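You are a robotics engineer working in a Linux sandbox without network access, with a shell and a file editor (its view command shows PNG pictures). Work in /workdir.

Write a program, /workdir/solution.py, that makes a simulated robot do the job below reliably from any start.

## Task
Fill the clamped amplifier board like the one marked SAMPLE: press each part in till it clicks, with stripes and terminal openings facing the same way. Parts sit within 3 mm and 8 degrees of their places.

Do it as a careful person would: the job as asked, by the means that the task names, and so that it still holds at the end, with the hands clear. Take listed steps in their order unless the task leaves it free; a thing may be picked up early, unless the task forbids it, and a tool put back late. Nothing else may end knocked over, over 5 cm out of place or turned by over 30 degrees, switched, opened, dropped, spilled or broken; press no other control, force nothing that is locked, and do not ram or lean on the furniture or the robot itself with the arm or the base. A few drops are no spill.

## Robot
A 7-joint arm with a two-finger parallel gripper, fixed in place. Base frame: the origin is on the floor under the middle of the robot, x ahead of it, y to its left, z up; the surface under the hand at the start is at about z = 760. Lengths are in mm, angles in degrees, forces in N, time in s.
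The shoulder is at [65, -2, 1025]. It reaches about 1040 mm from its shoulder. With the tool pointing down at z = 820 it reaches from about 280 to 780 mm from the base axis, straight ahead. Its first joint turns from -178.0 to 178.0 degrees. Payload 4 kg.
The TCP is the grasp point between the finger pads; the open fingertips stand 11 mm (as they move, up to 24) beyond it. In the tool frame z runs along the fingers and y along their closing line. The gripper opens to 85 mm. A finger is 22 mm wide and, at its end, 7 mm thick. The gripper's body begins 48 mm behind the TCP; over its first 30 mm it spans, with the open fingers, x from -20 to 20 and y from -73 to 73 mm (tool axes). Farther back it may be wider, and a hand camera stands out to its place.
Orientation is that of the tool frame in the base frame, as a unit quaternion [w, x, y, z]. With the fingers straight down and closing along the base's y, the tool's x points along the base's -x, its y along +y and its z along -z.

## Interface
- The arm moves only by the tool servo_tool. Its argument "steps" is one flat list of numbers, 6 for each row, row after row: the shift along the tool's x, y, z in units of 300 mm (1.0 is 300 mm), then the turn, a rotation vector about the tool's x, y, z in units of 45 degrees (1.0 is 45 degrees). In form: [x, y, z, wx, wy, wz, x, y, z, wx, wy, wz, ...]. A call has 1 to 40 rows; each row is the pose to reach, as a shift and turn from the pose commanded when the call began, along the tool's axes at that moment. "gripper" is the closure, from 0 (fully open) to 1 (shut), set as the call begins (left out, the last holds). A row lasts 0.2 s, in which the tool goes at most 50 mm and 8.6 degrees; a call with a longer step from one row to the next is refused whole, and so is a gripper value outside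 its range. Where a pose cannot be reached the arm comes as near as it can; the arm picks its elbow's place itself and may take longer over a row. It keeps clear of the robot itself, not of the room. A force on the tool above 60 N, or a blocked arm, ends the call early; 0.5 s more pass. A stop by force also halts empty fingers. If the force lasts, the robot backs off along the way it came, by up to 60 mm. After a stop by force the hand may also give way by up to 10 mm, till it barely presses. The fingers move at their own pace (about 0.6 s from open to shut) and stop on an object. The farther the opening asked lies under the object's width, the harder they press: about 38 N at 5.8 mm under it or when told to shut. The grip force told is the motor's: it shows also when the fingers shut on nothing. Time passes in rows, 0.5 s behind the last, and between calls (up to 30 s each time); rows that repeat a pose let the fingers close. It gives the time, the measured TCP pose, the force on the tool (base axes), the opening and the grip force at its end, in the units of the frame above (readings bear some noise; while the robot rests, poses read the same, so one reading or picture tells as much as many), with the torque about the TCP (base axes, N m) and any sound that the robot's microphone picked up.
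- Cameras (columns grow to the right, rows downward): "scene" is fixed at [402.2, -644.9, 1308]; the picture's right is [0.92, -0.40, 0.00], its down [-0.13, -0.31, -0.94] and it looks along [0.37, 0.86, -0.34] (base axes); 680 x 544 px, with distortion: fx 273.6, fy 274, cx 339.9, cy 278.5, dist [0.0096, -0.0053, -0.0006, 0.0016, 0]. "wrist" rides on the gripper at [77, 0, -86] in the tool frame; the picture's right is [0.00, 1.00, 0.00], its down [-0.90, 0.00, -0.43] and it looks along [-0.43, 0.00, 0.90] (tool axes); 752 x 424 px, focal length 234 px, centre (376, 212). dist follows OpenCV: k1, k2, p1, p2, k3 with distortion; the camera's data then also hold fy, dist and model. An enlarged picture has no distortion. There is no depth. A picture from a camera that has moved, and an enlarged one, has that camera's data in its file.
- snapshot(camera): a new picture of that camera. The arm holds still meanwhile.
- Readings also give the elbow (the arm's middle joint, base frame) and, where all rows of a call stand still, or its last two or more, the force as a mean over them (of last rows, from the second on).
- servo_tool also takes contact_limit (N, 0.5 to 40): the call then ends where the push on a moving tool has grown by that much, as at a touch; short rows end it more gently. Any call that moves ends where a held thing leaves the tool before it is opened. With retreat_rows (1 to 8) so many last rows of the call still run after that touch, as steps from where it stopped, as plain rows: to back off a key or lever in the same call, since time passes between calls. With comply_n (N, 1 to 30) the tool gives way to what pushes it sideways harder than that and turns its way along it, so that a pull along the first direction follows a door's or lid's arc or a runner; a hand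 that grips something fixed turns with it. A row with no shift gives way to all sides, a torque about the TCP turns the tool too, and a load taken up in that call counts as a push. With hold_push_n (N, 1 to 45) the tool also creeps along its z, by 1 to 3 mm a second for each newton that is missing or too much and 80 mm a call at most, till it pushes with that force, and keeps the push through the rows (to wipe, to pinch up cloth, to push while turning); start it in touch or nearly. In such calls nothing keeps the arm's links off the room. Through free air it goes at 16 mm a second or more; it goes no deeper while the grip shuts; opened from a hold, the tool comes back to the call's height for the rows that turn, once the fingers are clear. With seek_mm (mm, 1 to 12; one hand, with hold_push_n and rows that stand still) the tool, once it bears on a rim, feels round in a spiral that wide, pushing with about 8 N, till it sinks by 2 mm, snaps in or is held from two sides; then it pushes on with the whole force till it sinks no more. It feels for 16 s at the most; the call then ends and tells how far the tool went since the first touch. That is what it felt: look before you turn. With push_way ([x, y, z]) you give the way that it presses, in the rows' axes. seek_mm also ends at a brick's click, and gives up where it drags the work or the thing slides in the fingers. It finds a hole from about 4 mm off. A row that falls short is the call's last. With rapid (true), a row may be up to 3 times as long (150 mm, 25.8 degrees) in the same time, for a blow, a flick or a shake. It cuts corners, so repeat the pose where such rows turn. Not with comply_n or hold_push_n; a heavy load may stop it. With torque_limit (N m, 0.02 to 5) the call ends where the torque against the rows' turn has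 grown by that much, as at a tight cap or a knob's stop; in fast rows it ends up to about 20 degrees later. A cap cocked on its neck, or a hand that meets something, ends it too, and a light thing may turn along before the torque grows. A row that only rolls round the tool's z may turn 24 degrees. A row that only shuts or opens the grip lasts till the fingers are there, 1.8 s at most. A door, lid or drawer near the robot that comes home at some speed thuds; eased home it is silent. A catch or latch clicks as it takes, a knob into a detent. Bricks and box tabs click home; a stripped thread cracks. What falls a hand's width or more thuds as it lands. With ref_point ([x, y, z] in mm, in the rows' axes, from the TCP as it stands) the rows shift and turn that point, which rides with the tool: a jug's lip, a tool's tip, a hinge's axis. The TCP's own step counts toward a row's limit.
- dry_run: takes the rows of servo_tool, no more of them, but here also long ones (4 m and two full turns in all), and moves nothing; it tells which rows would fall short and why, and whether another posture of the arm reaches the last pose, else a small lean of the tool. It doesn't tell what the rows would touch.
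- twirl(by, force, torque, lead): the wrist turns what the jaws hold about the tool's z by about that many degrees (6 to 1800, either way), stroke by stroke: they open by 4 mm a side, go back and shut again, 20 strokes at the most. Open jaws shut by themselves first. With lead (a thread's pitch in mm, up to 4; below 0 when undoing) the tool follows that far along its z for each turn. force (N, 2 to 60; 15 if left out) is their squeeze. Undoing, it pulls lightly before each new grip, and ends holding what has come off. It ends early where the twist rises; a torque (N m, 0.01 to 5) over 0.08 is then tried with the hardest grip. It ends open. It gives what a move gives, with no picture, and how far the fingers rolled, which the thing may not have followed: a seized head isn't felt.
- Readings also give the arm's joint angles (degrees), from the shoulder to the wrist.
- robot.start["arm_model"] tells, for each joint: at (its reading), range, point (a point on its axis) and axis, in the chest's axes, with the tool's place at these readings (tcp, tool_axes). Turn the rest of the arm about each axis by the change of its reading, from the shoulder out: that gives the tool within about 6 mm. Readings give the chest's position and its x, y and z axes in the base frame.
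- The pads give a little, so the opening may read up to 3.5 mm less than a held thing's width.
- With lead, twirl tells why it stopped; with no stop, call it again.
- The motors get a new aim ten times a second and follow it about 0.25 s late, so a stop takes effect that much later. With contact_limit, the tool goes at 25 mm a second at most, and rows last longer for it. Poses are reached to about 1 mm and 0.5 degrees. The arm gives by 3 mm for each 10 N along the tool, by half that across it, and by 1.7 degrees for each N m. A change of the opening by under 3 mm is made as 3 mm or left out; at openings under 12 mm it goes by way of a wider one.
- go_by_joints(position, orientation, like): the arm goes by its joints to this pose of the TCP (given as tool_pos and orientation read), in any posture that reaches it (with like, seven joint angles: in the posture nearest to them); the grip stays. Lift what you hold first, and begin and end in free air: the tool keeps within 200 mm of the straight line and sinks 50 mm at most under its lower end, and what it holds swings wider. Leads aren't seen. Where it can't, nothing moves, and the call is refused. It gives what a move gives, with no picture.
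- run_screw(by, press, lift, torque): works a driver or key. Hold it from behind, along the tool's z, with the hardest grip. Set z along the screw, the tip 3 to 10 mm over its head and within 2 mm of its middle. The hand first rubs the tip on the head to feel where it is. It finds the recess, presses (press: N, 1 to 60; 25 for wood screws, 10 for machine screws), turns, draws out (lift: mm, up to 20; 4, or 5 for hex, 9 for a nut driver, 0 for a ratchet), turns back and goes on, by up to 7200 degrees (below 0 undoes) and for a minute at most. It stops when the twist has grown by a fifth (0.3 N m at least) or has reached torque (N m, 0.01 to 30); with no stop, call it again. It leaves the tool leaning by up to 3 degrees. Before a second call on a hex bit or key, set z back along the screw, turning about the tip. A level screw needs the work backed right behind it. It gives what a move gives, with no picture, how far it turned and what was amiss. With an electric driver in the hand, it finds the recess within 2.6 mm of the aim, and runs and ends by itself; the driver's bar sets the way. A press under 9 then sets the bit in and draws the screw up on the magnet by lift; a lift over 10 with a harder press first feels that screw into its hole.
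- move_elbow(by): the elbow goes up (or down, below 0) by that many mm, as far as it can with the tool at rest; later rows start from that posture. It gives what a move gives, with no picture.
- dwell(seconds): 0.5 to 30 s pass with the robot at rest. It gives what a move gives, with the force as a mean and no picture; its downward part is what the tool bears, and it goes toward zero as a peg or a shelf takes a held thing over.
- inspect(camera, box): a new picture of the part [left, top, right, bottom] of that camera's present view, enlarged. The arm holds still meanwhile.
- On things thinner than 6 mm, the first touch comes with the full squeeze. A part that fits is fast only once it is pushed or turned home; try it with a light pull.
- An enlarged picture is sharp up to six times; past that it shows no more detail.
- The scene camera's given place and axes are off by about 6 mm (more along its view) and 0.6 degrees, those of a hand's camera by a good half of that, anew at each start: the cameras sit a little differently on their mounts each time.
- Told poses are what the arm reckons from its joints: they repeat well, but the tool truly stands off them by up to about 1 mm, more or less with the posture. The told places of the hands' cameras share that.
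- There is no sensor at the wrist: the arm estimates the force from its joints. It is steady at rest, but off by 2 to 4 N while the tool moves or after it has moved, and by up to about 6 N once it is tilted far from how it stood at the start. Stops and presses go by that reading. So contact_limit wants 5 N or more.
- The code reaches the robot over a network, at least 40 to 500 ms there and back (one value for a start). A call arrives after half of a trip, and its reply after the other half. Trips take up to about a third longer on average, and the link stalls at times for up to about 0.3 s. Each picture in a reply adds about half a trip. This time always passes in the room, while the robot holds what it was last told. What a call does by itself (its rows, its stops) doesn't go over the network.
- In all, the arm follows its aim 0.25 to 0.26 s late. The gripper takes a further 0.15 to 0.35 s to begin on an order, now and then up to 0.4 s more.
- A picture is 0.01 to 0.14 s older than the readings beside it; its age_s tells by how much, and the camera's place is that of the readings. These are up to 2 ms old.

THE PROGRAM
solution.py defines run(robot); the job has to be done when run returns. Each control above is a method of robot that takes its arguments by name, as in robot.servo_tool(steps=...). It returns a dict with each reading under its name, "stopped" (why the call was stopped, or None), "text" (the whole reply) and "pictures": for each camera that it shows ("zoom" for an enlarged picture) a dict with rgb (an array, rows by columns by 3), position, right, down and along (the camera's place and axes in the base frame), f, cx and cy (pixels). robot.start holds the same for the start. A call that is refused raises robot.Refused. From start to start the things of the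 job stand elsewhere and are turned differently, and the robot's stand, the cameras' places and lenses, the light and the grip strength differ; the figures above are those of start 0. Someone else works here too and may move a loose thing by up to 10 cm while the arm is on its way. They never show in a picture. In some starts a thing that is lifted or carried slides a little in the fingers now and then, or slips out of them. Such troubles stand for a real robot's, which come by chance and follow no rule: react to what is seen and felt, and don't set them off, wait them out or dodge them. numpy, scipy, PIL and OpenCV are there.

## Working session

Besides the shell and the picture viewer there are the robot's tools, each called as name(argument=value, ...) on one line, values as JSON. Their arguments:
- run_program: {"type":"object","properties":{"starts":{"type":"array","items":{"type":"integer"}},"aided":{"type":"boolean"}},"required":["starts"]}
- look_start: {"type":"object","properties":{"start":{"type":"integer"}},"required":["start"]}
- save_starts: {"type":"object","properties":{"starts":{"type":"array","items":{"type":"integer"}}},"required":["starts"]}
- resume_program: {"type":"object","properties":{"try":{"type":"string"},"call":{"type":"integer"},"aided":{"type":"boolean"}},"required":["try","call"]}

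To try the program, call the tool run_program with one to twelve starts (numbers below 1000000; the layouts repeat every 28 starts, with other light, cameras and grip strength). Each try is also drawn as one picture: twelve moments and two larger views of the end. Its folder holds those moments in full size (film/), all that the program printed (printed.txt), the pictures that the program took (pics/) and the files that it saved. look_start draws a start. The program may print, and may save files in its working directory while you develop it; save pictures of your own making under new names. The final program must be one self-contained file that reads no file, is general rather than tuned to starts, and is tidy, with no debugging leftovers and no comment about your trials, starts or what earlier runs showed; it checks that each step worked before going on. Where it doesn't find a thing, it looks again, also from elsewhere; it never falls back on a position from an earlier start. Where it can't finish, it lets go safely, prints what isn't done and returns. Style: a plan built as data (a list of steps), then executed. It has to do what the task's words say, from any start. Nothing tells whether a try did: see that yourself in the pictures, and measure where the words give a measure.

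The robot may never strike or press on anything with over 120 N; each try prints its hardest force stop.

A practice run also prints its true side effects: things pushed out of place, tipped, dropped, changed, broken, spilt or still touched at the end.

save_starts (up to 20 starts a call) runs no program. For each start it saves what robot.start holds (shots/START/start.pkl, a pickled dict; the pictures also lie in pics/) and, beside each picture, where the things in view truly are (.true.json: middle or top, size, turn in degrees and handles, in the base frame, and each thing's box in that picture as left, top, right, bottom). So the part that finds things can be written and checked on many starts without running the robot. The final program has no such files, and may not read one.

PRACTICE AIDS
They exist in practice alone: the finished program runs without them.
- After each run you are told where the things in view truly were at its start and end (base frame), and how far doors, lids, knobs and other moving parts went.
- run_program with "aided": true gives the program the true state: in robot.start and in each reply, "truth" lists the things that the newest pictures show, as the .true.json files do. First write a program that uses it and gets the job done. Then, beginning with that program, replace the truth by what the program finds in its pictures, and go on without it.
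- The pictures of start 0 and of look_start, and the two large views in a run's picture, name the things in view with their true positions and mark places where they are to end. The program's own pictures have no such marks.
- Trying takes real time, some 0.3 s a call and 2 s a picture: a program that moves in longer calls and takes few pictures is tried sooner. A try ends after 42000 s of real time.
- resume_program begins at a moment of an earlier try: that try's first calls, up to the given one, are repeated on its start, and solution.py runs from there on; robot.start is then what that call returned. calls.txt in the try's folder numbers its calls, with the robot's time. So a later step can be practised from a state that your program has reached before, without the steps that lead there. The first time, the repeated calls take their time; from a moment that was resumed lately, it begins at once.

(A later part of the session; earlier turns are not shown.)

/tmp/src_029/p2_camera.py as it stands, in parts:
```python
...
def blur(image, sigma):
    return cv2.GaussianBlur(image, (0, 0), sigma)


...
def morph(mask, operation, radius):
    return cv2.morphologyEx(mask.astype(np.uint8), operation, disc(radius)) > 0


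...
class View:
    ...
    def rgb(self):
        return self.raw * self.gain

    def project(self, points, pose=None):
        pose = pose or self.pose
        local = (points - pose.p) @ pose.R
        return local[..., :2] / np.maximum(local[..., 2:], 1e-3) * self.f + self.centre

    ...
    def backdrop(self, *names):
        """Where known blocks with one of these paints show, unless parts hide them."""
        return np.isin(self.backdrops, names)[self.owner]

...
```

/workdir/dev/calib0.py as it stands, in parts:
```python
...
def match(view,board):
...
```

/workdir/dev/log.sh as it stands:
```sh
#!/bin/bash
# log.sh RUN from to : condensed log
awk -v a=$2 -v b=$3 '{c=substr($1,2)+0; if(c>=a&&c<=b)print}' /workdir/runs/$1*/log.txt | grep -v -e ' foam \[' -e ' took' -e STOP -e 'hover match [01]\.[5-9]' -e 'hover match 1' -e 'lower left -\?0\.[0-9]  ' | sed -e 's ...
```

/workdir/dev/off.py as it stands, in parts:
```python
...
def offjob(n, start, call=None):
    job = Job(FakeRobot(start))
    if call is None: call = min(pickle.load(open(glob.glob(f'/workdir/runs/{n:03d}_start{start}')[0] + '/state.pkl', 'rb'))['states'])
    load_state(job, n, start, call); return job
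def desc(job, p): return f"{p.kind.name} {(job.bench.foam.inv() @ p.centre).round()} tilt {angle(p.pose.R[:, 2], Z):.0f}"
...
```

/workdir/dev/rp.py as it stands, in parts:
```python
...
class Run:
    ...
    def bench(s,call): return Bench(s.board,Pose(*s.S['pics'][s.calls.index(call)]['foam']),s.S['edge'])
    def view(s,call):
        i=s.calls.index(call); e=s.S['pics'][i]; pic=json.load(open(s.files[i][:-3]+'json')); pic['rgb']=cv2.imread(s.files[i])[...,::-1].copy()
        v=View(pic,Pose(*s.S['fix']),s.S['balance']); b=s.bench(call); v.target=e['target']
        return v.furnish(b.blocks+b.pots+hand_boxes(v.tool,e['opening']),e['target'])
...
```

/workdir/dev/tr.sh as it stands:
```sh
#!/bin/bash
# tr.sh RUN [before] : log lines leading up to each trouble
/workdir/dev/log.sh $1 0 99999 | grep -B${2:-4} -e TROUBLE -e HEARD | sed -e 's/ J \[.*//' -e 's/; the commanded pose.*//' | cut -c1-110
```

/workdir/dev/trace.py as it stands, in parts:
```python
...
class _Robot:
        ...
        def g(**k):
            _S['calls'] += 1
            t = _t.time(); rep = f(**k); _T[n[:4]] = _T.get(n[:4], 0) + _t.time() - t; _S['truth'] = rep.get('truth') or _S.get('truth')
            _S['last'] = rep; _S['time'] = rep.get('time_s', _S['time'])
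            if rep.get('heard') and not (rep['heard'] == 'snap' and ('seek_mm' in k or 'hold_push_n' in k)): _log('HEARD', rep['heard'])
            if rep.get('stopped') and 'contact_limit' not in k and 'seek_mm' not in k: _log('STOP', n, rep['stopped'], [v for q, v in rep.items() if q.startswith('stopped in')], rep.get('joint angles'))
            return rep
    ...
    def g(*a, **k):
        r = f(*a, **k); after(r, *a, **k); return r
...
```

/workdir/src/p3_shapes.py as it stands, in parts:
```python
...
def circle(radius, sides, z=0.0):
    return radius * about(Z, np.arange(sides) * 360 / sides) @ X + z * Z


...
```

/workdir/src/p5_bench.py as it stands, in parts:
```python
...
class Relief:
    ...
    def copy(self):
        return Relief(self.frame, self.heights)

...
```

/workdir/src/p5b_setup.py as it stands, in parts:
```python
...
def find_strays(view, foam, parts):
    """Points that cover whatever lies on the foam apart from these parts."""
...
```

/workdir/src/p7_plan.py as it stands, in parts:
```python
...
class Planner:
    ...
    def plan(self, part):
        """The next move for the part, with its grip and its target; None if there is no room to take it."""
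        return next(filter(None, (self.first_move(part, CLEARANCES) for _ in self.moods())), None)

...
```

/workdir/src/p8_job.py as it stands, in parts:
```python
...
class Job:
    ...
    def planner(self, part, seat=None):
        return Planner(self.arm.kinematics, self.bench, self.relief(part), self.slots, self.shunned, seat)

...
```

```bash
cd /workdir && dev/tr.sh 029_start12 3 | head -90
```

```text
[166] ih [-0.2 0. -0.1] turn -0.0 
[169] seek [-0.1, -0.8, -8.0] None sank
[170] INS knob 0 off [0.4 -0.3 -7.2]
[171] HEARD snap
[172] == BASS
[178] knob at [184.2 56.8 -7. ] t0 s0.97 m0.2 179
[178] PLAN insert knob lean 15 w 16.0 m0.65
[181] TROUBLE the knob is no longer where it was
--
[365] PLAN lay choke lean 0 w 24.2 m0.28
[372] L 0.1 touch
[380] choke at [50.8 -49.4 8.7] t90 s0.81 m3.1 157 E [-0.1 0.7 0.8] y0 t90
[380] TROUBLE there is no room to take the choke
[381] == L1
[387] choke at [50.8 -49.5 8.7] t90 s0.80 m0.1 178 E [-0. 0.7 0.9] y-0 t90
[387] PLAN stand choke lean 64 w 18.0 m0.45
[393] TROUBLE stopped in row 26: the held thing left the tool
--
[460] PLAN lay term lean 0 w 20.0 m0.90
[467] L -0.1 touch
[477] term at [-25.8 -59.8 5.8] t90 s0.70 m1.8 1 E [1. -1.5 1. ] y0 t90
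[477] TROUBLE there is no room to take the term
--
[927] INS purple cap 10 off [0.7 -0.3 -2.2]
[929] == K1
[943] relay at [-229.1 -115.2 -6. ] t90 s0.92 m0.3 0 E [0.8 0. 0.1] y0 t90
[943] TROUBLE there is no room to take the relay
--
[950] PLAN lay relay lean 0 w 20.0 m0.50
[957] L -1.2 touch
[965] relay at [-11.8 -3.9 7.9] t90 s0.89 m0.2 1 E [1.3 -1.3 1.1] y-0 t90
[965] TROUBLE there is no room to take the relay
[966] == C3
[972] green cap at [-132.1 22.8 -7.6] t90 s0.67 m0.3 1 E [1.3 -1.2 0.5] y1 t90
[972] TROUBLE there is no room to take the green cap
--
[1039] INS green cap 11 off [1.2 -0.2 -1.9]
[1041] == C4
[1055] green cap at [-132.5 22.9 -7.7] t90 s0.70 m0.2 1 E [1.1 -1.1 0.4] y1 t90
[1055] TROUBLE there is no room to take the green cap
--
[1125] found 8 missing [] low []
[1133] green cap at [36. -44.4 5.9] t90 s0.64 m0.0 0 E [0.6 -1.6 0. ] y-1 t90
[1133] PLAN stand green cap lean 60 w 13.0 m0.28
[1139] TROUBLE stopped in row 16: the held thing left the tool
[1140] HEARD thud, thud, thud, thud
[1141] HEARD thud, thud
--
[1367] PLAN lay blue fuse lean 0 w 19.0 m-0.16
[1374] L -0.3 touch
[1382] blue fuse at [-13.8 43.8 2.5] t90 s0.81 m1.8 0 E [0.7 -1.5 0.6] y-0 t90
[1382] TROUBLE there is no room to take the blue fuse
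[1383] == F2
[1389] blue fuse at [-13.6 43.9 2.5] t90 s0.78 m0.2 0 E [0.7 -1.5 0.6] y0 t90
[1389] PLAN lay blue fuse! lean 0 w 18.0 m-0.08
[1395] TROUBLE stopped in row 6: the held thing left the tool
--
[1573] L -0.3 touch
[1582] blue fuse at [-12.3 -2.5 2.5] t90 s0.76 m1.5 1 E [-0.4 0.3 0.6] y0 t90
[1582] PLAN stand blue fuse lean 64 w 19.0 m-0.02
[1588] TROUBLE stopped in row 39: the held thing left the tool
--
[1676] found 3 missing ['choke'] low []
[1676] == F2
[1684] blue fuse at [45.2 2.5 5.9] t180 s0.48 m2.2 180 E [-0.3 -1.3 1. ] y-0 t180
[1684] TROUBLE there is no room to take the blue fuse
--
[1733] L 2.7 touch
[1734] seek [0.2, -0.7, -4.7] None sank
[1735] INS green cap 15 off [0.6 -0. -2.3]
[1736] HEARD snap
--
[1893] NOT FOUND blue fuse at [45.2 3.2 4.5] t1 s0.46 
[1900] blue fuse at [-329.6 134.8 -11.2] t90 s0.43 m4.2 179
[1900] found 1 missing ['choke'] low ['blue fuse at [45.2 2.5 5.9] t180 s0.48']
[1900] TROUBLE no choke is to be found
```

```bash
cd /workdir && cat dev/load.py; cat > /tmp/s.py <<'E'
exec(open('/workdir/dev/off.py').read())
exec(open('/workdir/dev/rp.py').read())
import re
r=Run(29,12); fc=[int(m[1]) for l in open(r.dir+'/log.txt') if (m:=re.match(r'\[(\d+) \S+ foam \[',l))]; ims=[]
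for c in (380,477,943,965,972,1382):
    job=offjob(29,12,c); f=max(k for k in fc if k<=c); v=r.view(f); st=find_strays(v,job.bench.foam,job.parts); part=job.parts[-1]
    seat=[s for k,s in job.seats.values() if k is part.kind][0]
    print(c,desc(job,part),'strays',len(st),'slots',len(job.slots),[round(l) for m,l in job.slots],'plan',job.planner(part,seat).plan(part) is not None,flush=True)
    im=np.clip(v.rgb[...,::-1],0,255).astype('u1').copy()
    for u in v.project(st-16*Z).astype(int) if len(st) else []: im[u[1],u[0]]=(0,255,0)
    for m,l in job.slots: cv2.circle(im,tuple(v.project(m).astype(int)),4,(255,0,0),-1)
    ims.append(cv2.resize(im,(500,282),interpolation=cv2.INTER_AREA))
cv2.imwrite('/tmp/g.jpg',np.vstack([np.hstack(ims[:3]),np.hstack(ims[3:])]))
E
timeout 560 python /tmp/s.py
```

```text
import glob as _glob, pickle as _pk
def load_state(job, n, start, call):
    d = _glob.glob(f'/workdir/runs/{n:03d}_start{start}')[0]; S = _pk.load(open(d + '/state.pkl', 'rb')); s = S['states'][call]
    K = {k.name: k for k in KINDS}; P = {p.name: p for p in PLACES}; h = job.hand
    h.correction, h.balance = Pose(*S['fix']), S['balance']; board = Pose(*S['board']); h.table = board.p[2] - BOARD_LEVEL
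    h.bench = Bench(board, Pose(*s['foam']), S['edge']); pt = lambda t: Part(K[t[0]], Pose(*t[1]), t[2], t[3])
    job.parts = [pt(t) for t in s['parts']]; job.fitted = {P[k]: pt(t) for k, t in s['fitted'].items()}; job.silent = {P[k] for k in s['silent']}
    job.seats = {P[k]: (K[v[0]], Pose(*v[1])) for k, v in s['seats'].items()}; job.slots = s['slots']; job.model = Pose(*s['model'])
    job.clutter = Relief(board, np.load(d + '/' + s['clutter'])['arr_0']); job.arm.bias = s['bias']; job.replace(None, None); job.shunned[:] = [Pose(*p) for p in s.get('shunned', [])]
380 choke [ 51. -50.  10.] tilt 90 strays 35210 slots 7 [15, 15, 8, 15, 13, 8, 13] plan True
477 terminal block [-26. -60.   7.] tilt 90 strays 73806 slots 3 [14, 15, 8] plan True
943 relay [-229. -116.   -5.] tilt 90 strays 46056 slots 16 [15, 15, 16, 8, 13, 8, 13, 11, 13, 8, 16, 14, 8, 11, 14, 13] plan True
965 relay [-12.  -4.   9.] tilt 90 strays 78863 slots 5 [15, 15, 8, 14, 11] plan True
972 green capacitor [-132.   22.   -7.] tilt 90 strays 74751 slots 5 [15, 8, 13, 14, 11] plan True
1382 blue fuse [-14.  44.   3.] tilt 90 strays 53924 slots 5 [15, 15, 13, 8, 13] plan True
```

View /tmp/g.jpg

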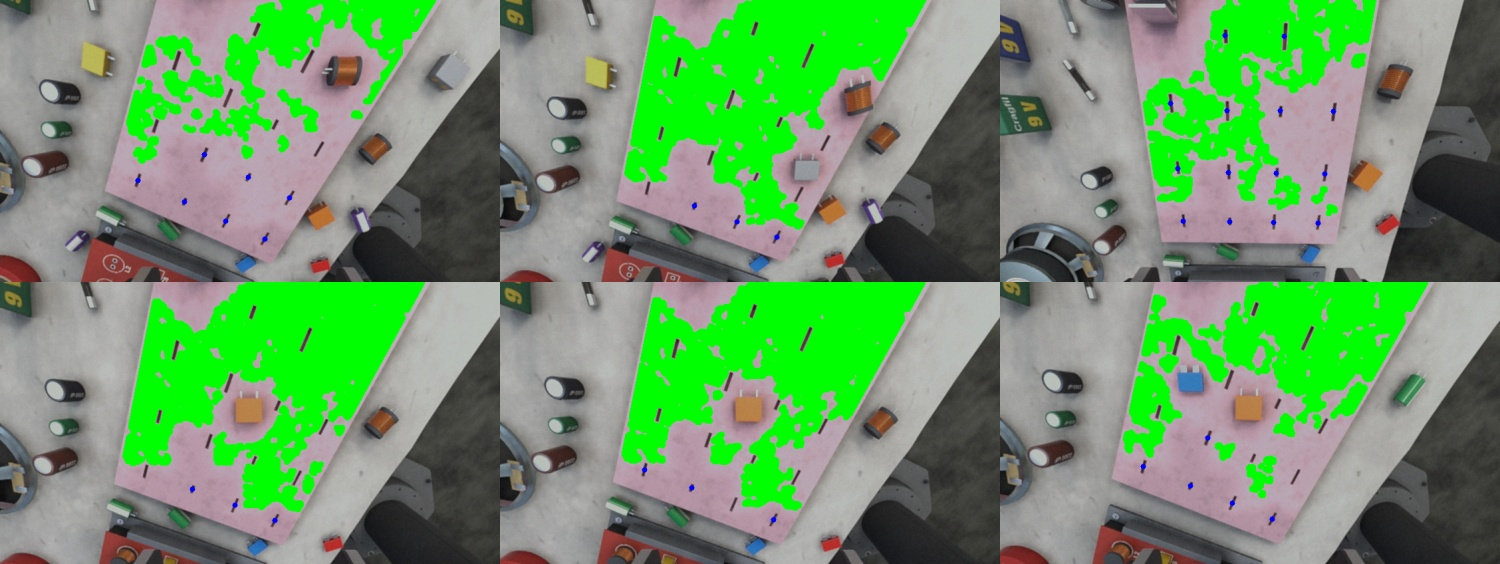

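```bash
cd /workdir && cat > /tmp/s.py <<'E'
exec(open('/workdir/dev/rp.py').read())
import re
np.set_printoptions(suppress=True,precision=2,linewidth=200)
for d in sorted(glob.glob('/workdir/runs/02[5689]_start*')):
    try: r=Run(int(d.split('/')[-1][:3]),int(d.split('start')[-1]))
    except Exception: continue
    fc=[int(m[1]) for l in open(r.dir+'/log.txt') if (m:=re.match(r'\[(\d+) \S+ foam \[',l))][-9:]
    F=[];T=[]
    for c in fc[::3]:
        v=r.view(c); s=blur(v.rgb,1)+1; foam=morph(v.backdrop('foam'),cv2.MORPH_ERODE,12); tab=morph(v.backdrop('table'),cv2.MORPH_ERODE,12)
        f=s[foam]; f=f[f[:,1]>.7*np.median(f[:,1])]; t=s[tab]; t=t[(t.max(1)<1.2*t.min(1))&(t[:,1]>110)]
        F.append(np.r_[np.percentile(f[:,0]/f[:,1],[5,50]),np.percentile((f[:,2]-f[:,1])/(f[:,0]-f[:,1]),[5,50]),np.percentile(f[:,2]/f[:,0],[97]),np.median(v.raw[foam][:,0])]); T.append(np.r_[np.percentile(t[:,0]/t[:,1],[50,97]),np.percentile((t[:,0]+t[:,2])/2/t[:,1],[97])])
    if F: print(d[-11:],np.min(F,0)[:4],np.max(F,0)[4:],np.max(T,0),flush=True)
E
timeout 560 python /tmp/s.py; grep -n "pink" src/*.py | cut -c1-150
```

```text
/025_start0 [1.21 1.22 0.36 0.41] [  0.96 212.  ] [1.   1.02 1.01]
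025_start17 [1.23 1.24 0.35 0.4 ] [  0.93 198.  ] [1.   1.02 1.01]
025_start22 [ 1.07  1.21 -0.77  0.46] [  1.06 226.  ] [0.98 1.   1.  ]
/025_start6 [1.12 1.16 0.36 0.43] [  0.96 253.  ] [0.97 0.98 0.98]
/026_start1 [1.22 1.23 0.28 0.33] [  0.9 232. ] [1.   1.02 1.  ]
026_start10 [1.18 1.19 0.35 0.39] [  0.95 201.  ] [0.97 0.98 0.99]
026_start19 [1.19 1.2  0.37 0.43] [  0.94 225.  ] [0.99 1.   1.01]
026_start20 [1.2  1.22 0.35 0.45] [  0.96 215.  ] [1.   1.01 1.02]
026_start24 [1.21 1.22 0.4  0.46] [  0.96 202.  ] [0.99 1.01 1.01]
026_start27 [1.21 1.22 0.38 0.41] [  0.92 228.  ] [0.99 0.99 1.  ]
/026_start7 [1.21 1.22 0.39 0.44] [  0.94 210.  ] [1.   1.02 1.01]
/028_start1 [1.22 1.23 0.27 0.32] [  0.9 234. ] [1.   1.02 1.  ]
/028_start2 [1.16 1.17 0.33 0.39] [  0.96 224.  ] [0.96 0.97 0.98]
028_start27 [1.2  1.22 0.38 0.42] [  0.95 207.  ] [0.99 0.99 1.  ]
/028_start4 [1.21 1.22 0.4  0.47] [  0.95 210.  ] [1.   1.01 1.01]
/028_start5 [1.22 1.23 0.3  0.38] [  0.94 204.  ] [1.   1.02 1.01]
/028_start7 [1.21 1.22 0.41 0.47] [  0.94 200.  ] [0.99 1.01 1.01]
029_start11 [1.21 1.23 0.4  0.46] [  0.93 232.  ] [0.99 1.01 1.  ]
029_start12 [1.03 1.18 0.24 0.47] [  1.01 254.  ] [1.   1.02 1.01]
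029_start14 [ 0.99  1.01 -2.55  0.43] [  1.01 194.  ] [1.   1.04 1.03]
/029_start8 [1.19 1.2  0.33 0.38] [  0.94 205.  ] [0.98 1.   1.  ]
/029_start9 [1.17 1.19 0.41 0.47] [  0.95 175.  ] [0.97 0.98 0.99]
src/p2_camera.py:39:def pink(rgb):
src/p2_camera.py:46:    return (r > 1.4 * g) & (r > 1.35 * b) & (r > 45) & ~pink(rgb)
src/p2_camera.py:163:        bare = (wide[labels] & ~walls & neutral & (self.bluish < 0.9)) | (pink(smooth) & self.backdrop("foam"))
src/p2_camera.py:170:        foamless = ~pink(self.rgb)
src/p5b_setup.py:106:                and (pink(top[window]) & clear[window])[rim].mean() > 0.93:
src/p5b_setup.py:115:    things = morph(on_top & ~pink(blur(view.rgb, 1)), cv2.MORPH_OPEN, 2.4 * view.zoom)
src/p5b_setup.py:131:        foam = morph(pink(blur(view.rgb, 2)), cv2.MORPH_CLOSE, 2.5 * view.zoom) & ~view.backdrop("hand")
src/p6_eyes.py:101:            for foam, board in product(slabs(view, pink, self.table + FOAM_LEVEL, FOAM_SIZE),
src/p6_eyes.py:140:        if (pink(view.rgb) & view.backdrop("table")).sum() > 1500 * view.zoom ** 2:
src/p6_eyes.py:141:            for pose in slabs(self.look(foam.p, foam @ [0, -60, 360], 300), pink, foam.p[2], FOAM_SIZE):
```

```bash
cd /workdir && cat > /tmp/s.py <<'E'
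exec(open('/workdir/dev/rp.py').read())
import re
np.set_printoptions(suppress=True,precision=2,linewidth=200)
r=Run(29,12); fc=[int(m[1]) for l in open(r.dir+'/log.txt') if (m:=re.match(r'\[(\d+) \S+ foam \[',l))]
for c in [max(k for k in fc if k<=c) for c in (380,477,965)]:
    v=r.view(c); foam=morph(v.backdrop('foam'),cv2.MORPH_ERODE,12); print(c,np.percentile(v.raw[foam],[25,50,75,95],axis=0).tolist(),v.gain,np.median(v.raw[v.backdrop('table')],0))
r=Run(29,14); fc=[int(m[1]) for l in open(r.dir+'/log.txt') if (m:=re.match(r'\[(\d+) \S+ foam \[',l))]; print(fc[-9:])
E
timeout 560 python /tmp/s.py; grep " foam \[" runs/029_start14/log.txt | awk '{print $1,$4,$5,$6,$7,$8,$9,$10}' | tail -14;  dev/tr.sh 029_start14 6 | head -75
```

```text
376 [[251.0, 207.0, 231.0], [254.0, 217.0, 241.0], [255.0, 222.0, 246.0], [255.0, 227.0, 251.0]] [0.73 0.75 0.73] [211. 204. 207.]
471 [[252.0, 212.0, 237.0], [254.0, 226.0, 250.0], [255.0, 231.0, 254.0], [255.0, 236.0, 255.0]] [0.73 0.75 0.73] [219. 212. 215.]
961 [[253.0, 215.0, 240.0], [255.0, 227.0, 251.0], [255.0, 233.0, 255.0], [255.0, 238.0, 255.0]] [0.73 0.75 0.73] [225. 218. 221.]
[908, 923, 958, 1292, 1317, 1588, 1617, 1672, 1687]
[816 [271.2 -14.6 -7.6] 0.5 slots 16 
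[832 [273. -14.9 -7.6] 1.1 slots 15 
[866 [272.8 -15.4 -7.6] 0.4 slots 16 
[875 [271. -14.9 -7.6] 0.5 slots 16 
[892 [271. -14.5 -7.6] -0.1 slots 16 
[908 [272.5 -14.5 -7.6] 0.8 slots 16 
[923 [271.6 -14.5 -7.6] -0.1 slots 16 
[958 [270.8 -14.7 -7.6] 0.6 slots 16 
[1292 [269.6 -14.3 -7.6] 0.6 slots 0 
[1317 [266.7 -14.7 -7.6] 1.7 slots 0 
[1588 [264.7 -14.1 -7.6] 2.1 slots 0 
[1617 [199.9 -99.2 -7.6] -66.2 slots 13 
[1672 [209.4 -94.3 -7.6] -70.7 slots 17 
[1687 [210.6 -95.1 -7.6] -71.0 slots 17 
[112] PLAN insert knob lean 0 w 16.0 m0.82
[119] ih [-0.2 0. -0.2] turn -0.0 
[121] L 0.8 touch
[122] seek [0.1, -0.2, -6.5] None sank
[123] INS knob 1 off [0. -0.3 -5.6]
[127] L 2.6 touch
[128] HEARD snap
--
[179] L 2.8 touch
[180] seek [-0.2, 0.0, -1.3] snap sank
[181] INS relay 3 off [-0.6 -0.5 1.4]
[183] == L1
[189] choke at [192.3 23.4 -5.1] t90 s0.87 m0.9 11 E [0. 0.5 0.3] y89 t90
[189] PLAN lay choke lean 0 w 18.0 m0.99
[191] TROUBLE the choke is no longer where it was
--
[366] purple cap at [1.2 17.9 9.9] t0 s0.97 m0.2 0 E [-0.4 0.5 0.3] y-0 t0
[366] PLAN insert purple cap lean 0 w 13.0 m0.87
[373] ih [-0.2 0.1 -0.2] turn 0.0 E [0.4 0.5 -0.1] y-0 t0
[375] L 2.6 touch
[376] seek [0.3, -0.1, -5.0] None sank
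[377] INS purple cap 5 off [0.4 0.3 -2.4]
[378] HEARD snap
--
[744] PLAN insert knob lean 0 w 16.0 m0.68
[751] ih [0.1 -0. 0. ] turn -0.0 
[753] L 0.7 touch
[754] seek [-0.3, -1.4, -7.2] None sank
[755] INS knob 13 off [1.1 -1.3 -6.7]
[759] L 2.5 touch
[760] HEARD snap
--
[858] ih [0.3 0.1 0.2] turn 0.0 E [-0.3 0.6 -0.3] y0 t0
[860] L 2.4 touch
[861] seek [-0.2, 0.1, -1.2] snap sank
[862] INS large cap 16 off [-0.2 0. 0.9]
[864] == F2
[872] blue fuse at [-215. -89.2 -8.1] t180 s0.58 m0.6 180 E [-0.9 -0.2 0.3] y-1 t180
[872] TROUBLE there is no room to take the blue fuse
[873] == F2
[889] blue fuse at [-213.3 -89.7 -8.1] t180 s0.59 m0.4 0 E [-1.2 -0.5 0.3] y-1 t180
[889] TROUBLE there is no room to take the blue fuse
--
[954] INS red fuse 17 off [-0.6 -0.7 1.4]
[956] == C6
[962] purple cap at [-40.6 -58.3 10.1] t1 s0.84 m0.5 1 E [-1. 0.2 -0.6] y0 t0
[962] PLAN insert purple cap lean 0 w 13.0 m0.94
[971] foam came along False t32 13.2
[975] ih [0. -0.1 3. ] turn -20.0 E [5.1 0.2 -0.9] y-30 t39
[975] TROUBLE the purple cap does not sit still in the fingers
--
[1006] L 6.6 touch
[1009] L 7.1 touch
[1012] L 6.9 touch
[1015] L 7.3 touch
[1018] L 3.4 touch
[1021] L 8.1 touch
[1021] TROUBLE the pins of the purple cap do not find the slot
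--
[1033] L 6.7 touch
[1036] L 3.0 touch
[1045] NOT FOUND purple cap at [0.8 17.7 10. ] t0 s1.00 
[1123] found 1 missing ['purple cap'] low []
[1123] == C6
[1201] found 1 missing ['purple cap'] low []
[1201] TROUBLE no purple cap is to be found
[1210] sample C1:l6/40 VOL:k7 K1:r8 L1:c4 C7:f4 C5:p6/38 C3:g7/31 J1:t7/12 J2:t6/6 C4:g4/15 L2:c3 K2:r8 C8:f4 
[1288] found 1 missing ['purple cap'] low []
[1288] == F2
[1312] blue fuse at [-212.2 -89.8 -8.1] t180 s0.53 m0.1 179 E [-1.1 -0.3 0.4] y-0 t180
[1312] TROUBLE there is no room to take the blue fuse or to drag it out
[1313] == F2
[1339] blue fuse at [-210.6 -85.7 -8.1] t180 s0.57 m0.4 0 E [-1.1 -0.7 0.4] y-0 t180
[1339] TROUBLE there is no room to take the blue fuse or to drag it out
[1340] == C6
```

```bash
cd /workdir && wc -l src/* && cat dev/build.sh && ls
```

```text
   293 src/p1_base.py
   193 src/p2_camera.py
   299 src/p3_shapes.py
    57 src/p3b_hand.py
   186 src/p4_fit.py
   224 src/p5_bench.py
   195 src/p5b_setup.py
   169 src/p6_eyes.py
   290 src/p7_plan.py
   517 src/p8_job.py
  2423 total
#!/bin/bash
cd /workdir; cat $(ls src/p*.py | LC_ALL=C sort) "$@" > solution.py; python -c "import ast;ast.parse(open('solution.py').read())"
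dev
log.txt
pics
runs
shots
solution.py
src
start0
```

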